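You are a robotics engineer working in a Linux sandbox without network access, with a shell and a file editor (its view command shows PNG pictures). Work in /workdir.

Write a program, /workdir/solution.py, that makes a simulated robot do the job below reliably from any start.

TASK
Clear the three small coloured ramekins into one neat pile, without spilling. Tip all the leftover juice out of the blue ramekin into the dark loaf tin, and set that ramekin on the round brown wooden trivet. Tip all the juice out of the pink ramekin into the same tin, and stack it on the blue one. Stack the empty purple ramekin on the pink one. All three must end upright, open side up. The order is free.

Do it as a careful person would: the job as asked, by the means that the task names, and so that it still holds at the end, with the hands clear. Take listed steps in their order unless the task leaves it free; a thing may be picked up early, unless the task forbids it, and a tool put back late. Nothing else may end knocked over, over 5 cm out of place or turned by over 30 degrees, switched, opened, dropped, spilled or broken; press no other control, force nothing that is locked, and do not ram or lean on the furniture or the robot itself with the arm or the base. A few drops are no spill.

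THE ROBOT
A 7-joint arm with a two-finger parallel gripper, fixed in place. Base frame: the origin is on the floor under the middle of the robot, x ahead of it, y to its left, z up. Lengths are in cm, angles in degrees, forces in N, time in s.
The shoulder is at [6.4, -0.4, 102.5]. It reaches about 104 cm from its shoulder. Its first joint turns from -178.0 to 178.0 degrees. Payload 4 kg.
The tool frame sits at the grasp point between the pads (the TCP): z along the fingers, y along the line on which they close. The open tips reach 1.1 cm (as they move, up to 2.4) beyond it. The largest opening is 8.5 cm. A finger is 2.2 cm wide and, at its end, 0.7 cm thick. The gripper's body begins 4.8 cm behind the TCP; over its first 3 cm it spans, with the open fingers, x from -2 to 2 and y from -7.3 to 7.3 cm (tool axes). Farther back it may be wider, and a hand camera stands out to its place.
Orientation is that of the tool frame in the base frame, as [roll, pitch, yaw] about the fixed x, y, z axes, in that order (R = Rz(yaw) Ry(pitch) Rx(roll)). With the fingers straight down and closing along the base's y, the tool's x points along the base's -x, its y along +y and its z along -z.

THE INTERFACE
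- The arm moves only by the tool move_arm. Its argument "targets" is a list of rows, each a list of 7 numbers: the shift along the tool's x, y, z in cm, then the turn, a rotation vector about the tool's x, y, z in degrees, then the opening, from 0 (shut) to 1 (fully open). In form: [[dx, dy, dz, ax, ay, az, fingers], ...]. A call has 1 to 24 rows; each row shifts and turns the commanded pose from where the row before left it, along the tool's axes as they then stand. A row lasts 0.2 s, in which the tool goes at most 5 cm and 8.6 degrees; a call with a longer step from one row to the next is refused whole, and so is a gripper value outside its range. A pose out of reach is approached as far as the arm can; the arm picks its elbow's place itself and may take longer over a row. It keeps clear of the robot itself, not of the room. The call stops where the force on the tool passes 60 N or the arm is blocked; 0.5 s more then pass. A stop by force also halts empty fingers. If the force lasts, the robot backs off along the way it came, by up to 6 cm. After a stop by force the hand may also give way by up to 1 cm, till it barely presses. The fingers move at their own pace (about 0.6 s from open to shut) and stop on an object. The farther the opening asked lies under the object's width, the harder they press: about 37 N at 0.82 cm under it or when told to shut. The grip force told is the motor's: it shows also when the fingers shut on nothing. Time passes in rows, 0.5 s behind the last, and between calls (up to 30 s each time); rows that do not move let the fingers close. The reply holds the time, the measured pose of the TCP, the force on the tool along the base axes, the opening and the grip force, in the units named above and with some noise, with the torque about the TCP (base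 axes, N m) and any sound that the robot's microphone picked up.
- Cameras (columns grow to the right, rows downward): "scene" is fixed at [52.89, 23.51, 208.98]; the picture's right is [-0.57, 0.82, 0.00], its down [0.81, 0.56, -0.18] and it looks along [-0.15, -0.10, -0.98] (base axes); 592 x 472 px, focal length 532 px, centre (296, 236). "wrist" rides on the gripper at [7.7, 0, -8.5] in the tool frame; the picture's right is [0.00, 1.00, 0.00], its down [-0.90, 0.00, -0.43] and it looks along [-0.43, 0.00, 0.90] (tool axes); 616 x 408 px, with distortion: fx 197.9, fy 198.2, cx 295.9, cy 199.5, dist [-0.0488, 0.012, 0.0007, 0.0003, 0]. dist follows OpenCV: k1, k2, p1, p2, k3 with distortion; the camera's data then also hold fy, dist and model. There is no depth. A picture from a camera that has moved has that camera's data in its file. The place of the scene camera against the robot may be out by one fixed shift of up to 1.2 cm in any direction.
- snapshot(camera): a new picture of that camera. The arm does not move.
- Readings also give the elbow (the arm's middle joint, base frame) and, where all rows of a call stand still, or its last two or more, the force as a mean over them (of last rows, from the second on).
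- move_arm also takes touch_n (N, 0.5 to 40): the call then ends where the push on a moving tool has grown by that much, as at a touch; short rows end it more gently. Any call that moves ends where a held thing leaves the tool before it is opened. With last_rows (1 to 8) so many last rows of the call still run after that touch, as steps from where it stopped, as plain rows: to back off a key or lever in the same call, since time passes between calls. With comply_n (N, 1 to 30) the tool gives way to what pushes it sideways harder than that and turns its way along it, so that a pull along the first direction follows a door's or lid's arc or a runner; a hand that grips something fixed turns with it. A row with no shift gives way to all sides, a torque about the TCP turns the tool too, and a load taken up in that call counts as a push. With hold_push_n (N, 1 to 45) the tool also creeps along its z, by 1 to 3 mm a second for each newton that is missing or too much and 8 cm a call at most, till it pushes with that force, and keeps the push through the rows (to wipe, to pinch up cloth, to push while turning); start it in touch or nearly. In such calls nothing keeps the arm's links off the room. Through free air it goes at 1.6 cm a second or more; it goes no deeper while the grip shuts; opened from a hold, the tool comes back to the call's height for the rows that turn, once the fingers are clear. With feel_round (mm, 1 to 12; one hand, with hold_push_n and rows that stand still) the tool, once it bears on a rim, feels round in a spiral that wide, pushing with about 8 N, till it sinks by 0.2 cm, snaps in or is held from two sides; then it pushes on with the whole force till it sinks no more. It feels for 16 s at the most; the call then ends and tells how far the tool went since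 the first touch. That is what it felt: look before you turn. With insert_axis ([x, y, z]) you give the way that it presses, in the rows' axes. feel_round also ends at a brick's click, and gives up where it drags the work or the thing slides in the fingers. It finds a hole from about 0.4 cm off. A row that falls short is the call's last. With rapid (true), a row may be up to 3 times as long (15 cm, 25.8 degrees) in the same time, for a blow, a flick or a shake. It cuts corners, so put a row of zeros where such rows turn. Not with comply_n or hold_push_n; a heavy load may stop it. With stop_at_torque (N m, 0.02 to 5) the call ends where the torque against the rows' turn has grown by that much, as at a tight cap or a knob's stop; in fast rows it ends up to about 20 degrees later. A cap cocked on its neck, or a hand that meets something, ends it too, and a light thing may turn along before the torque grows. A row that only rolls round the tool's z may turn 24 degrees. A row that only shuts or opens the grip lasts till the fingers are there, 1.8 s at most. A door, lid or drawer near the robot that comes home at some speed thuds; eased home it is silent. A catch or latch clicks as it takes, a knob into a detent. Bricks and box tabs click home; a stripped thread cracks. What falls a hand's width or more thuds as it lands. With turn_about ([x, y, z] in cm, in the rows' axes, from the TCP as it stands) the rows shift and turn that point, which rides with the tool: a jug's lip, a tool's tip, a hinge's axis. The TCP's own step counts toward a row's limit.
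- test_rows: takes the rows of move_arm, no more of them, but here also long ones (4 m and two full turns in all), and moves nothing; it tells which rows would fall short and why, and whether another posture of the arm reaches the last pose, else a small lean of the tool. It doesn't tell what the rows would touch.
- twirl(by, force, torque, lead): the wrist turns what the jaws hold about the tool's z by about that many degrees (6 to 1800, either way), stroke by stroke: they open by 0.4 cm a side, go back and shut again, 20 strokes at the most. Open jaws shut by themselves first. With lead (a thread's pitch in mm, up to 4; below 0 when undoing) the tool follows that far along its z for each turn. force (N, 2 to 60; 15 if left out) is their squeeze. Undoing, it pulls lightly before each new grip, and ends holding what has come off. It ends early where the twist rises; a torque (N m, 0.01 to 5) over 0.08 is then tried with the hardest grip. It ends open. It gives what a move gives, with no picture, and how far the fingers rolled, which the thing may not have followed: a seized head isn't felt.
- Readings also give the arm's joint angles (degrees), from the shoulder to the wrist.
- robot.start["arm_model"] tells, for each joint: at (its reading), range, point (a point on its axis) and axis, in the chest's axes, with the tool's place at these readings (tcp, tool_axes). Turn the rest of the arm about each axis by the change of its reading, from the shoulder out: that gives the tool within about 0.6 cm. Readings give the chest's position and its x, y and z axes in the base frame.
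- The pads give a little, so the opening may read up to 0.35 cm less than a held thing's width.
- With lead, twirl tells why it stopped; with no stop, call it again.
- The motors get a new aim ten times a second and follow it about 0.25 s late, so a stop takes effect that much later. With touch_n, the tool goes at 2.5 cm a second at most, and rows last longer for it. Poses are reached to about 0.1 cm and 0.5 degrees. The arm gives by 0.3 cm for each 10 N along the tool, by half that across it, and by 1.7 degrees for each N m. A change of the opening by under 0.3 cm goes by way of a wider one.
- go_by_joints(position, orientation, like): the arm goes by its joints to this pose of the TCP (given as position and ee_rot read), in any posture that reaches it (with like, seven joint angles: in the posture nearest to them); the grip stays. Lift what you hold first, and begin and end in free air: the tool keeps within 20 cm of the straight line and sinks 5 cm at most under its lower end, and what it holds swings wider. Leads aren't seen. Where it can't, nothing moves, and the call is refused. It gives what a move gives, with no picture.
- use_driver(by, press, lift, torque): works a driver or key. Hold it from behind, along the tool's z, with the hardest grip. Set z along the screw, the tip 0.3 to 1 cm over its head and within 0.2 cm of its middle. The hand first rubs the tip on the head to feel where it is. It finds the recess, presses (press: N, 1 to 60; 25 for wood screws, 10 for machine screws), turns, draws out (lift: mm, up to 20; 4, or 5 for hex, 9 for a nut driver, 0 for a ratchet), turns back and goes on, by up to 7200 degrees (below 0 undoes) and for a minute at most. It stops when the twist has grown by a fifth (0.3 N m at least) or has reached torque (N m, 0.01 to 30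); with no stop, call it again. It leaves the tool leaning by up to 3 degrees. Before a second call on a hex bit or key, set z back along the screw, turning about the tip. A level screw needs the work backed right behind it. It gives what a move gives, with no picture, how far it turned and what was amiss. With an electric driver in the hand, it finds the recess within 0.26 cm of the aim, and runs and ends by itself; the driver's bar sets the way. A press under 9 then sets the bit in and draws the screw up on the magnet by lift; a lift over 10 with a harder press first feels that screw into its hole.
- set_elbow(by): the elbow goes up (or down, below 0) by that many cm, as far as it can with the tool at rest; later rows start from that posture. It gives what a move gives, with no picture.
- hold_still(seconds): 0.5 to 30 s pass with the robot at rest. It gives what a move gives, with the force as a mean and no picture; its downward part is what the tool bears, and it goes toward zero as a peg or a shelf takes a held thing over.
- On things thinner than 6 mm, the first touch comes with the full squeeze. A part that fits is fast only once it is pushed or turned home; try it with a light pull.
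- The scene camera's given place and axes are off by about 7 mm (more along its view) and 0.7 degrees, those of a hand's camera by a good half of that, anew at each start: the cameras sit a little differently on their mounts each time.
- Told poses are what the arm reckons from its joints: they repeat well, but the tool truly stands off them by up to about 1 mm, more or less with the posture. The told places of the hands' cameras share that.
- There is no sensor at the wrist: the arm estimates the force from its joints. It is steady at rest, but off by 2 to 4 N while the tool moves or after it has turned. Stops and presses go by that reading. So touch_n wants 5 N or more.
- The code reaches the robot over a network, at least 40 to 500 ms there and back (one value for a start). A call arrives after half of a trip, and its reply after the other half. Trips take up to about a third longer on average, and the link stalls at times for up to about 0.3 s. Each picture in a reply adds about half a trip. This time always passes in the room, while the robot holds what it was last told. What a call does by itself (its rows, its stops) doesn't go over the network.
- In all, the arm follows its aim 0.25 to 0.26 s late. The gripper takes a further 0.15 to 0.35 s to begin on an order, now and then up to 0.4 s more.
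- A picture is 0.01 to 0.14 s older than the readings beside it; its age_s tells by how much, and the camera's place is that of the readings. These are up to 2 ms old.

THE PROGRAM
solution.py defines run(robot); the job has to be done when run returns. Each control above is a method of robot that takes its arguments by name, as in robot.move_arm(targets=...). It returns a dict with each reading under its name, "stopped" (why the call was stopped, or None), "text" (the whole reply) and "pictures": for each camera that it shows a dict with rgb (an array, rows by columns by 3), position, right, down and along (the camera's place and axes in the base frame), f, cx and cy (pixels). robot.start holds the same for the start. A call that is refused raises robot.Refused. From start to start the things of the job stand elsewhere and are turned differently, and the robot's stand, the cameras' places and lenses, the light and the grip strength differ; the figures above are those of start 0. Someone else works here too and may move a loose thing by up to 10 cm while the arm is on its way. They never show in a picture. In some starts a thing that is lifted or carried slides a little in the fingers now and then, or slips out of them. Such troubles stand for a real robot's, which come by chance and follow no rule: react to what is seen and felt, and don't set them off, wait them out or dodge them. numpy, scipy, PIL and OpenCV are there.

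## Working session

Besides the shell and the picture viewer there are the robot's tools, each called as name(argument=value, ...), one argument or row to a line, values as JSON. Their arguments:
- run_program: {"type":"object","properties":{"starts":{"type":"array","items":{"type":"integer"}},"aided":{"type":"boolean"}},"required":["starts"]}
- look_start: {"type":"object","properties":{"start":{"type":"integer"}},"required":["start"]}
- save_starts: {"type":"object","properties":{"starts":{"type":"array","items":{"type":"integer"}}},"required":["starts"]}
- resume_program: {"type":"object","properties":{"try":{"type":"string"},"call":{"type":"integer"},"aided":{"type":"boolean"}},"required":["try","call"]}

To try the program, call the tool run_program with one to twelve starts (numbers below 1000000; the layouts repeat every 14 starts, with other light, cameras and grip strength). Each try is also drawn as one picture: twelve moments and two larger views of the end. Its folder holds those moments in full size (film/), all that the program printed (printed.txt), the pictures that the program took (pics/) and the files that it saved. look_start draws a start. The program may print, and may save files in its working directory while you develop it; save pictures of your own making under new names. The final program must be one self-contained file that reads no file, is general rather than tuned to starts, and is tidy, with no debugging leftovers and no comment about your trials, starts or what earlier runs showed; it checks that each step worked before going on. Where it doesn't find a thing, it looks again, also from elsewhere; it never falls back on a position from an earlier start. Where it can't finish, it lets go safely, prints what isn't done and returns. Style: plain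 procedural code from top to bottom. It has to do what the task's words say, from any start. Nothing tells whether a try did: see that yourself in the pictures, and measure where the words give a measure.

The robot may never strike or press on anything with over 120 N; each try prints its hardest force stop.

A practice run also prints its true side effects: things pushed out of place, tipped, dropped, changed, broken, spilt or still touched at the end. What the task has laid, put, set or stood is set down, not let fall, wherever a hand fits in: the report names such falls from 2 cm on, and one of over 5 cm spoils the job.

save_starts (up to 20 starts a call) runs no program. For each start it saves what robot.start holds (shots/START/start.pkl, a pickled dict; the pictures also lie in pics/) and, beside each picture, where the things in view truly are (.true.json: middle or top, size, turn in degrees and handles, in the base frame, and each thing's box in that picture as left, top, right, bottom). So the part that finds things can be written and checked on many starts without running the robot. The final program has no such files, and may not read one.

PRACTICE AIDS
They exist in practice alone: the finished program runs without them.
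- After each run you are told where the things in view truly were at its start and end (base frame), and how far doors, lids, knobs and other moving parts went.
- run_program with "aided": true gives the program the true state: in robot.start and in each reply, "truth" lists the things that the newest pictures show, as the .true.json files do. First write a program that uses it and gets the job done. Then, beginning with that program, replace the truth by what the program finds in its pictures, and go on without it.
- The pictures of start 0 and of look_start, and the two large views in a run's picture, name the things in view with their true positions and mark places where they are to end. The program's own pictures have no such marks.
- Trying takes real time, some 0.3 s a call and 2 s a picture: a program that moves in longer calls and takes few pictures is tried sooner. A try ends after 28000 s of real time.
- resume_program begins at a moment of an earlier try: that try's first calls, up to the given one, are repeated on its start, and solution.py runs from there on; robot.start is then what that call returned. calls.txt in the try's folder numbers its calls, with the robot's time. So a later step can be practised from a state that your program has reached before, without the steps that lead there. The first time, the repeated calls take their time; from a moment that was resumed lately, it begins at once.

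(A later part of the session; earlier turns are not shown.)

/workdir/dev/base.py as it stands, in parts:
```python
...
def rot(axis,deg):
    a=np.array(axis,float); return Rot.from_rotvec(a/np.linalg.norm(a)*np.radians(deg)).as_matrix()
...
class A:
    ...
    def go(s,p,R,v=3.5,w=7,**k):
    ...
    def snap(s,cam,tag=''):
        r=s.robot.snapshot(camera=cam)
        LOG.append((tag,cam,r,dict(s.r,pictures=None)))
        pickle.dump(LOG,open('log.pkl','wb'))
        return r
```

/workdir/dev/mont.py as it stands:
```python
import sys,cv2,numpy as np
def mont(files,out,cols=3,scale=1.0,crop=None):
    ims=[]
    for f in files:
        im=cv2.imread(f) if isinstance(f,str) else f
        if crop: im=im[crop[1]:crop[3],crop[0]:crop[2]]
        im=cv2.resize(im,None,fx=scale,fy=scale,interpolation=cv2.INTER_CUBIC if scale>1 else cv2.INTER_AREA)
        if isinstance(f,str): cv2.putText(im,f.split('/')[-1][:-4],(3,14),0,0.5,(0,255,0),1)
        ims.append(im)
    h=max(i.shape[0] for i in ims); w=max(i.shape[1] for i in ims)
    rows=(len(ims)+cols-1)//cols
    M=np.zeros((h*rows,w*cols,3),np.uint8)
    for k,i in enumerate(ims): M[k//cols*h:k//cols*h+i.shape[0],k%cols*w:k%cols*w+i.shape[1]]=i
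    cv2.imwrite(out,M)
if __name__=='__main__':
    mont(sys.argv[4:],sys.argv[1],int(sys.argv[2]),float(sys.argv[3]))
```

```bash
cd /workdir; python3 -c "
import pickle,sys,cv2
sys.path.insert(0,'dev')
from mont import mont
L=pickle.load(open('runs/004_start5/log.pkl','rb'))
print([(i,l[0],l[1]) for i,l in enumerate(L)])
def im(i):
    x=L[i][2]['pictures'][L[i][1]]['rgb'][:,:,::-1].copy(); cv2.putText(x,L[i][0],(3,20),0,0.7,(0,255,0),2); return x
mont([im(i) for i in [0,1,5,6,7,8,9,10,11,12,13,15]],'pics/z.png',4,0.75)
"
```

```text
[(0, 'survey', 'wrist'), (1, 'pre', 'wrist'), (2, 'pre2', 'wrist'), (3, 'open', 'wrist'), (4, 'gripped', 'wrist'), (5, 'lifted', 'wrist'), (6, 'overtin', 'wrist'), (7, 'pour20', 'wrist'), (8, 'pour40', 'wrist'), (9, 'pour60', 'wrist'), (10, 'pour75', 'wrist'), (11, 'pour85', 'wrist'), (12, 'pour92', 'wrist'), (13, 'pour100', 'wrist'), (14, 'pour100', 'scene'), (15, 'pour110', 'wrist'), (16, 'pour110', 'scene'), (17, 'pour0', 'wrist'), (18, 'above', 'wrist'), (19, 'touch', 'wrist'), (20, 'placed', 'wrist'), (21, 'pre', 'wrist'), (22, 'pre2', 'wrist'), (23, 'open', 'wrist'), (24, 'gripped', 'wrist'), (25, 'lifted', 'wrist'), (26, 'overtin', 'wrist'), (27, 'pour100', 'wrist'), (28, 'pour100', 'scene'), (29, 'pour0', 'wrist'), (30, 'above', 'wrist'), (31, 'touch', 'wrist'), (32, 'placed', 'wrist'), (33, 'pre', 'wrist'), (34, 'pre2', 'wrist'), (35, 'open', 'wrist'), (36, 'gripped', 'wrist'), (37, 'lifted', 'wrist'), (38, 'above', 'wrist'), (39, 'touch', 'wrist'), (40, 'placed', 'wrist'), (41, 'side', 'wrist'), (42, 'hand1', 'scene'), (43, 'hand2', 'scene')]
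```

View /workdir/pics/z.png

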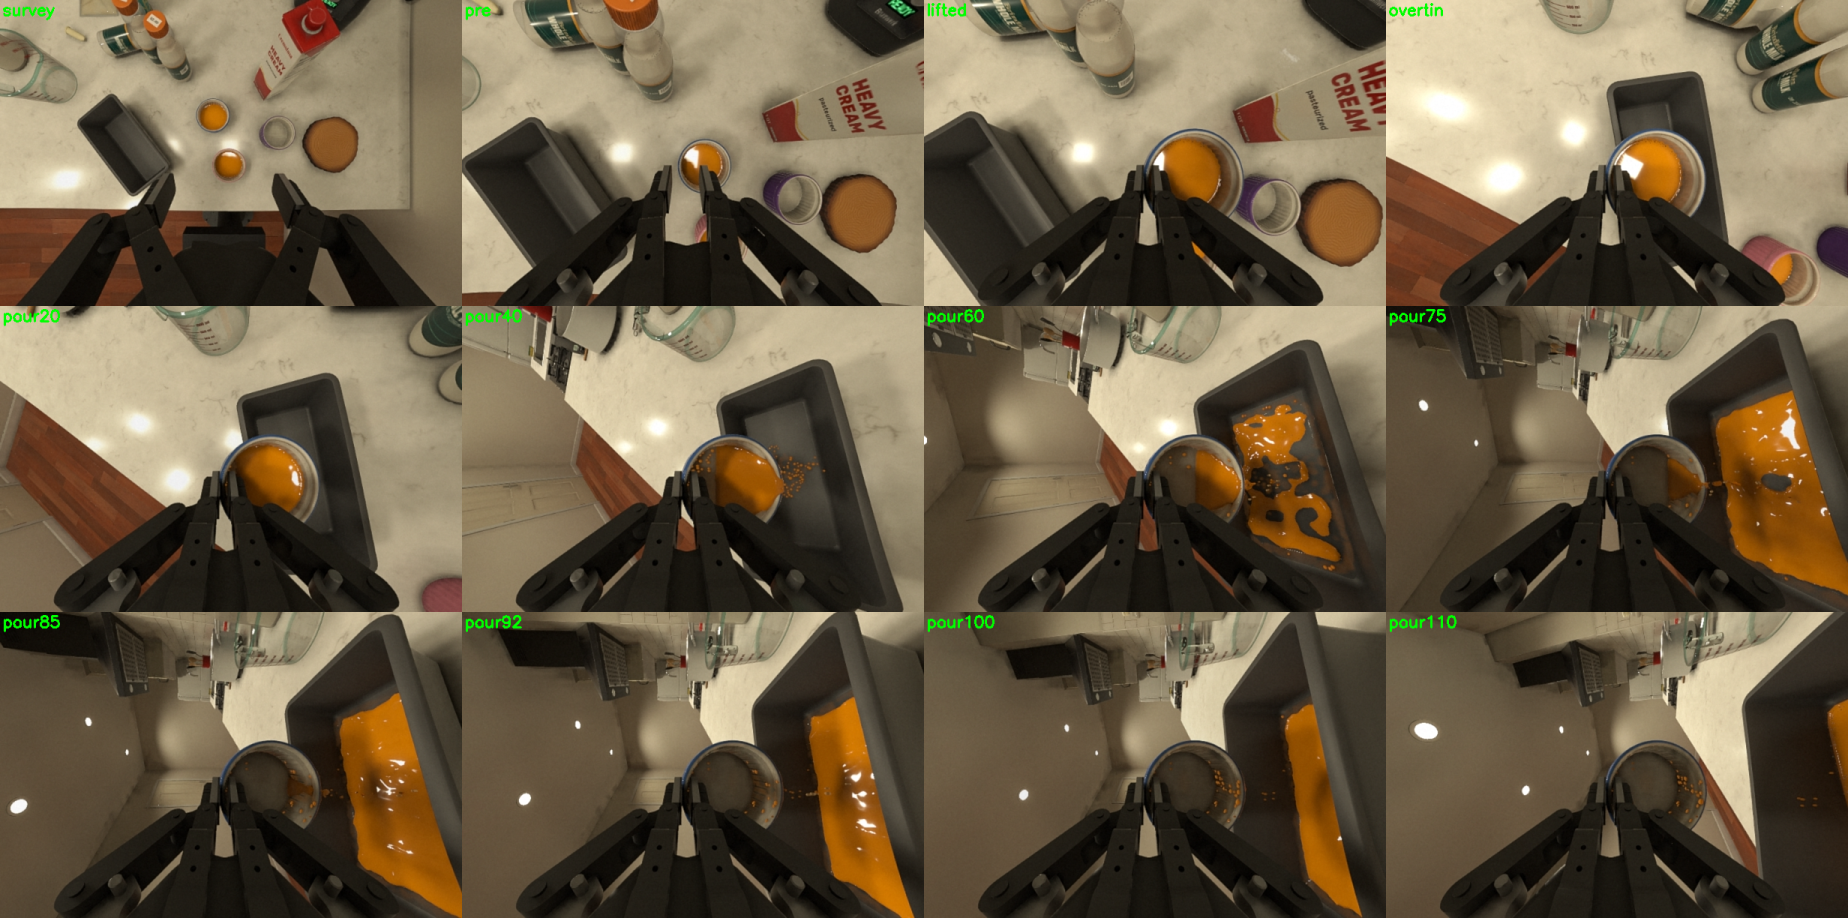

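```bash
cd /workdir; python3 -c "
import pickle,sys,cv2
sys.path.insert(0,'dev')
from mont import mont
L=pickle.load(open('runs/004_start5/log.pkl','rb'))
def im(i):
    x=L[i][2]['pictures'][L[i][1]]['rgb'][:,:,::-1].copy(); cv2.putText(x,L[i][0],(3,20),0,0.7,(0,255,0),2); return x
mont([im(i) for i in [14,42,43,41,38,40]],'pics/z.png',3,1)
"
```

```text
(no output)
```

View /workdir/pics/z.png

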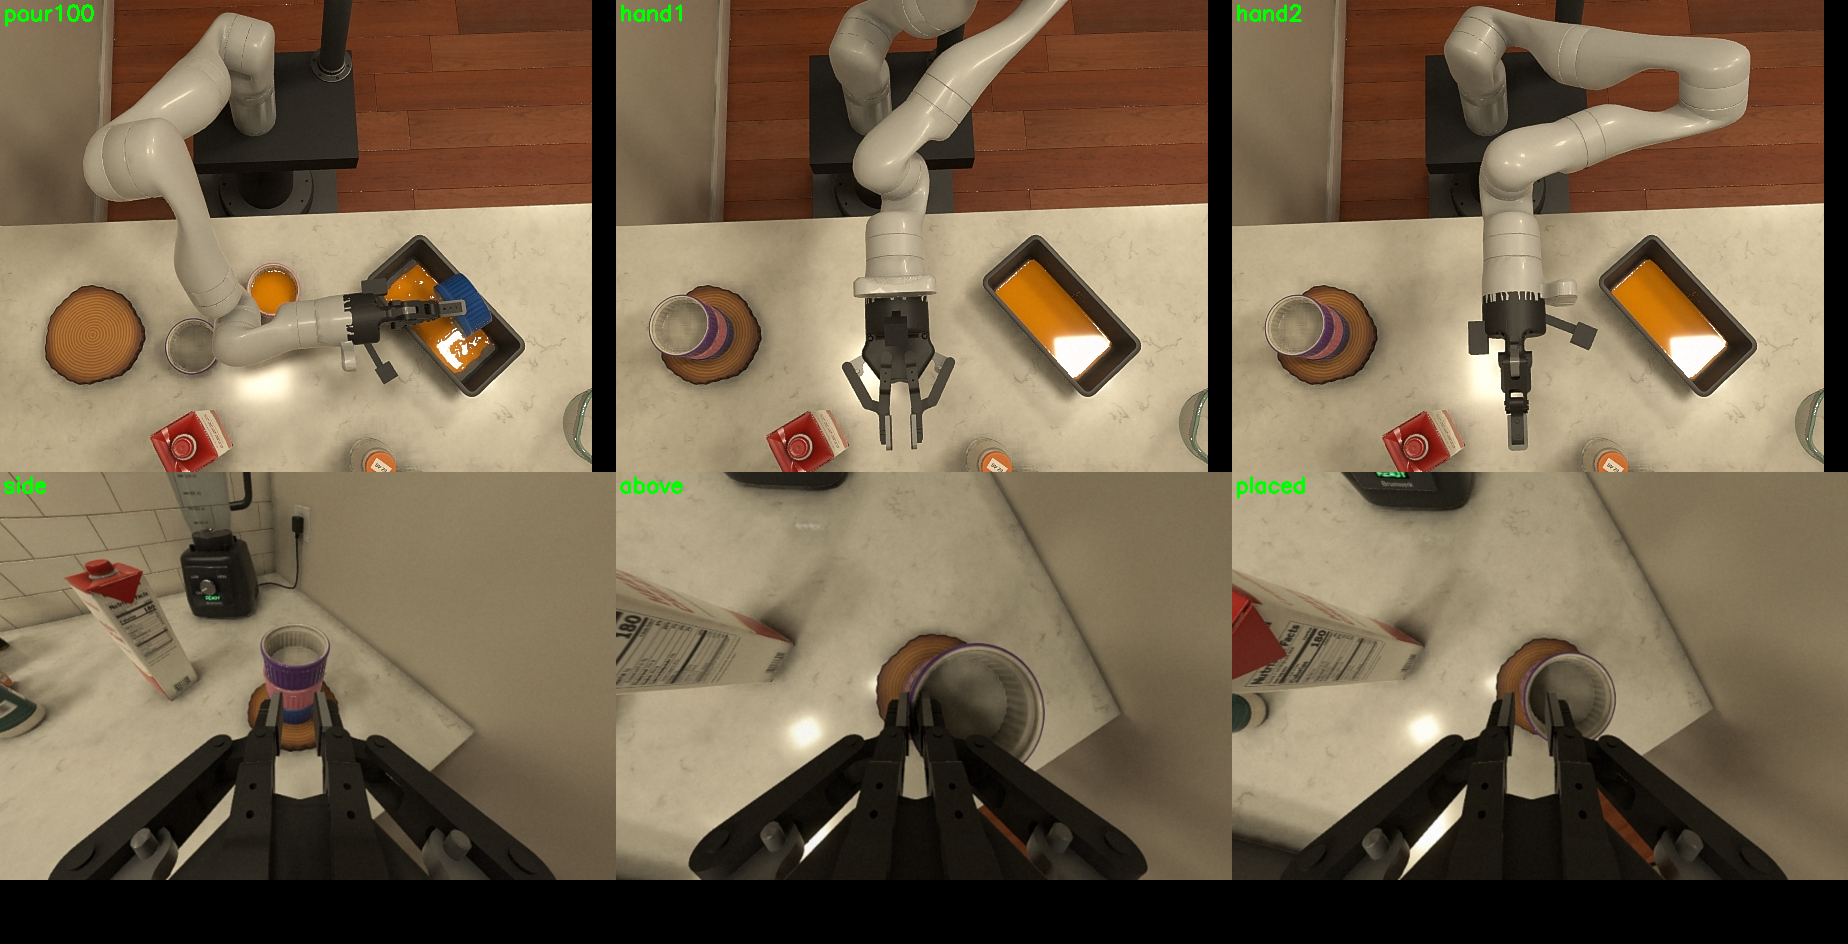

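```bash
cd /workdir; python3 -c "
import pickle,sys,cv2
sys.path.insert(0,'dev')
from mont import mont
L=pickle.load(open('runs/004_start5/log.pkl','rb'))
def im(i):
    return L[i][2]['pictures'][L[i][1]]['rgb'][:,:,::-1].copy()
mont([im(i) for i in [1,5,21,30,33,38]],'pics/z.png',3,3,crop=(265,150,455,320))
"
```

```text
(no output)
```

View /workdir/pics/z.png

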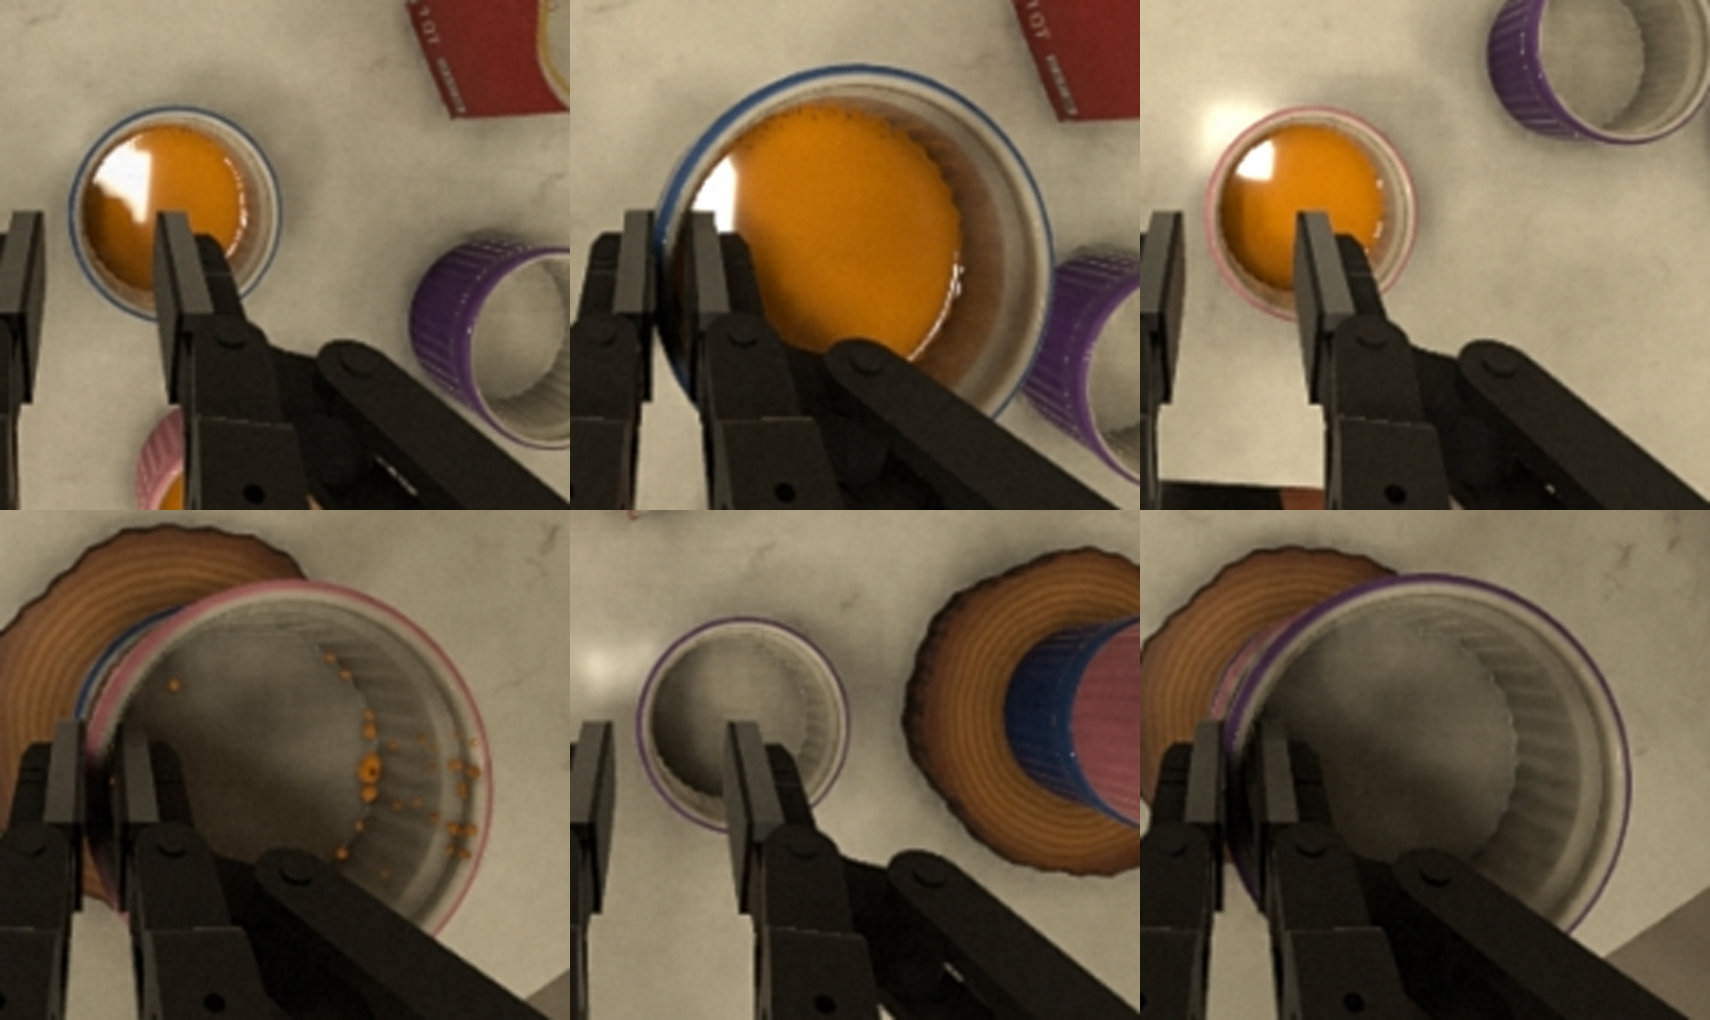

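```bash
cd /workdir; cat > dev/e3.py <<'EOF'
def hand(yaw,lean,roll=0):
    return rot([0,0,1],yaw)@rot([1,0,0],-roll)@rot([0,1,0],-lean)@np.diag([1.,-1,-1])
def run(robot):
    a=A(robot)
    R=hand(0,25)
    a.r=robot.go_by_joints(position=[35,3,125],orientation=list(Rot.from_matrix(R).as_euler('xyz',degrees=True)),like=[5,-20,0,85,0,90,0]); print(a.r['joint angles'],a.r['time'])
    T=None
    for i,p in enumerate([(35,3,125),(35,-3,125),(30,3,125),(58,3,125),(58,-3,125),(53,3,125)]):
        a.go(p,R); r=a.snap('wrist',f'survey{i}')
    print(robot.test_rows(targets=[[0,0,-5,0,0,0,1],[0,0,3,0,0,30,1]]))
    print(robot.test_rows(targets=[[0,0,-5,0,0,0,1],[0,0,60,0,0,0,1],[0,0,-60,0,0,0,1],[0,0,0,0,0,200,1]]))
    cs=[t['centre'] for t in robot.start['truth'] if t['name']=='ramekin']
    c=min(cs,key=lambda c:c[0])
    a.g=0.35
    for yaw,z in [(40,118),(-40,118),(-10,108),(10,102)]:
        R=hand(yaw,20,4); p=np.array([c[0],c[1],z])+rot([0,0,1],yaw)@[-2,3,0]
        a.go(p,R); a.snap('wrist','hover')
EOF
cat dev/base.py dev/e3.py > solution.py
```

```text
(no output)
```

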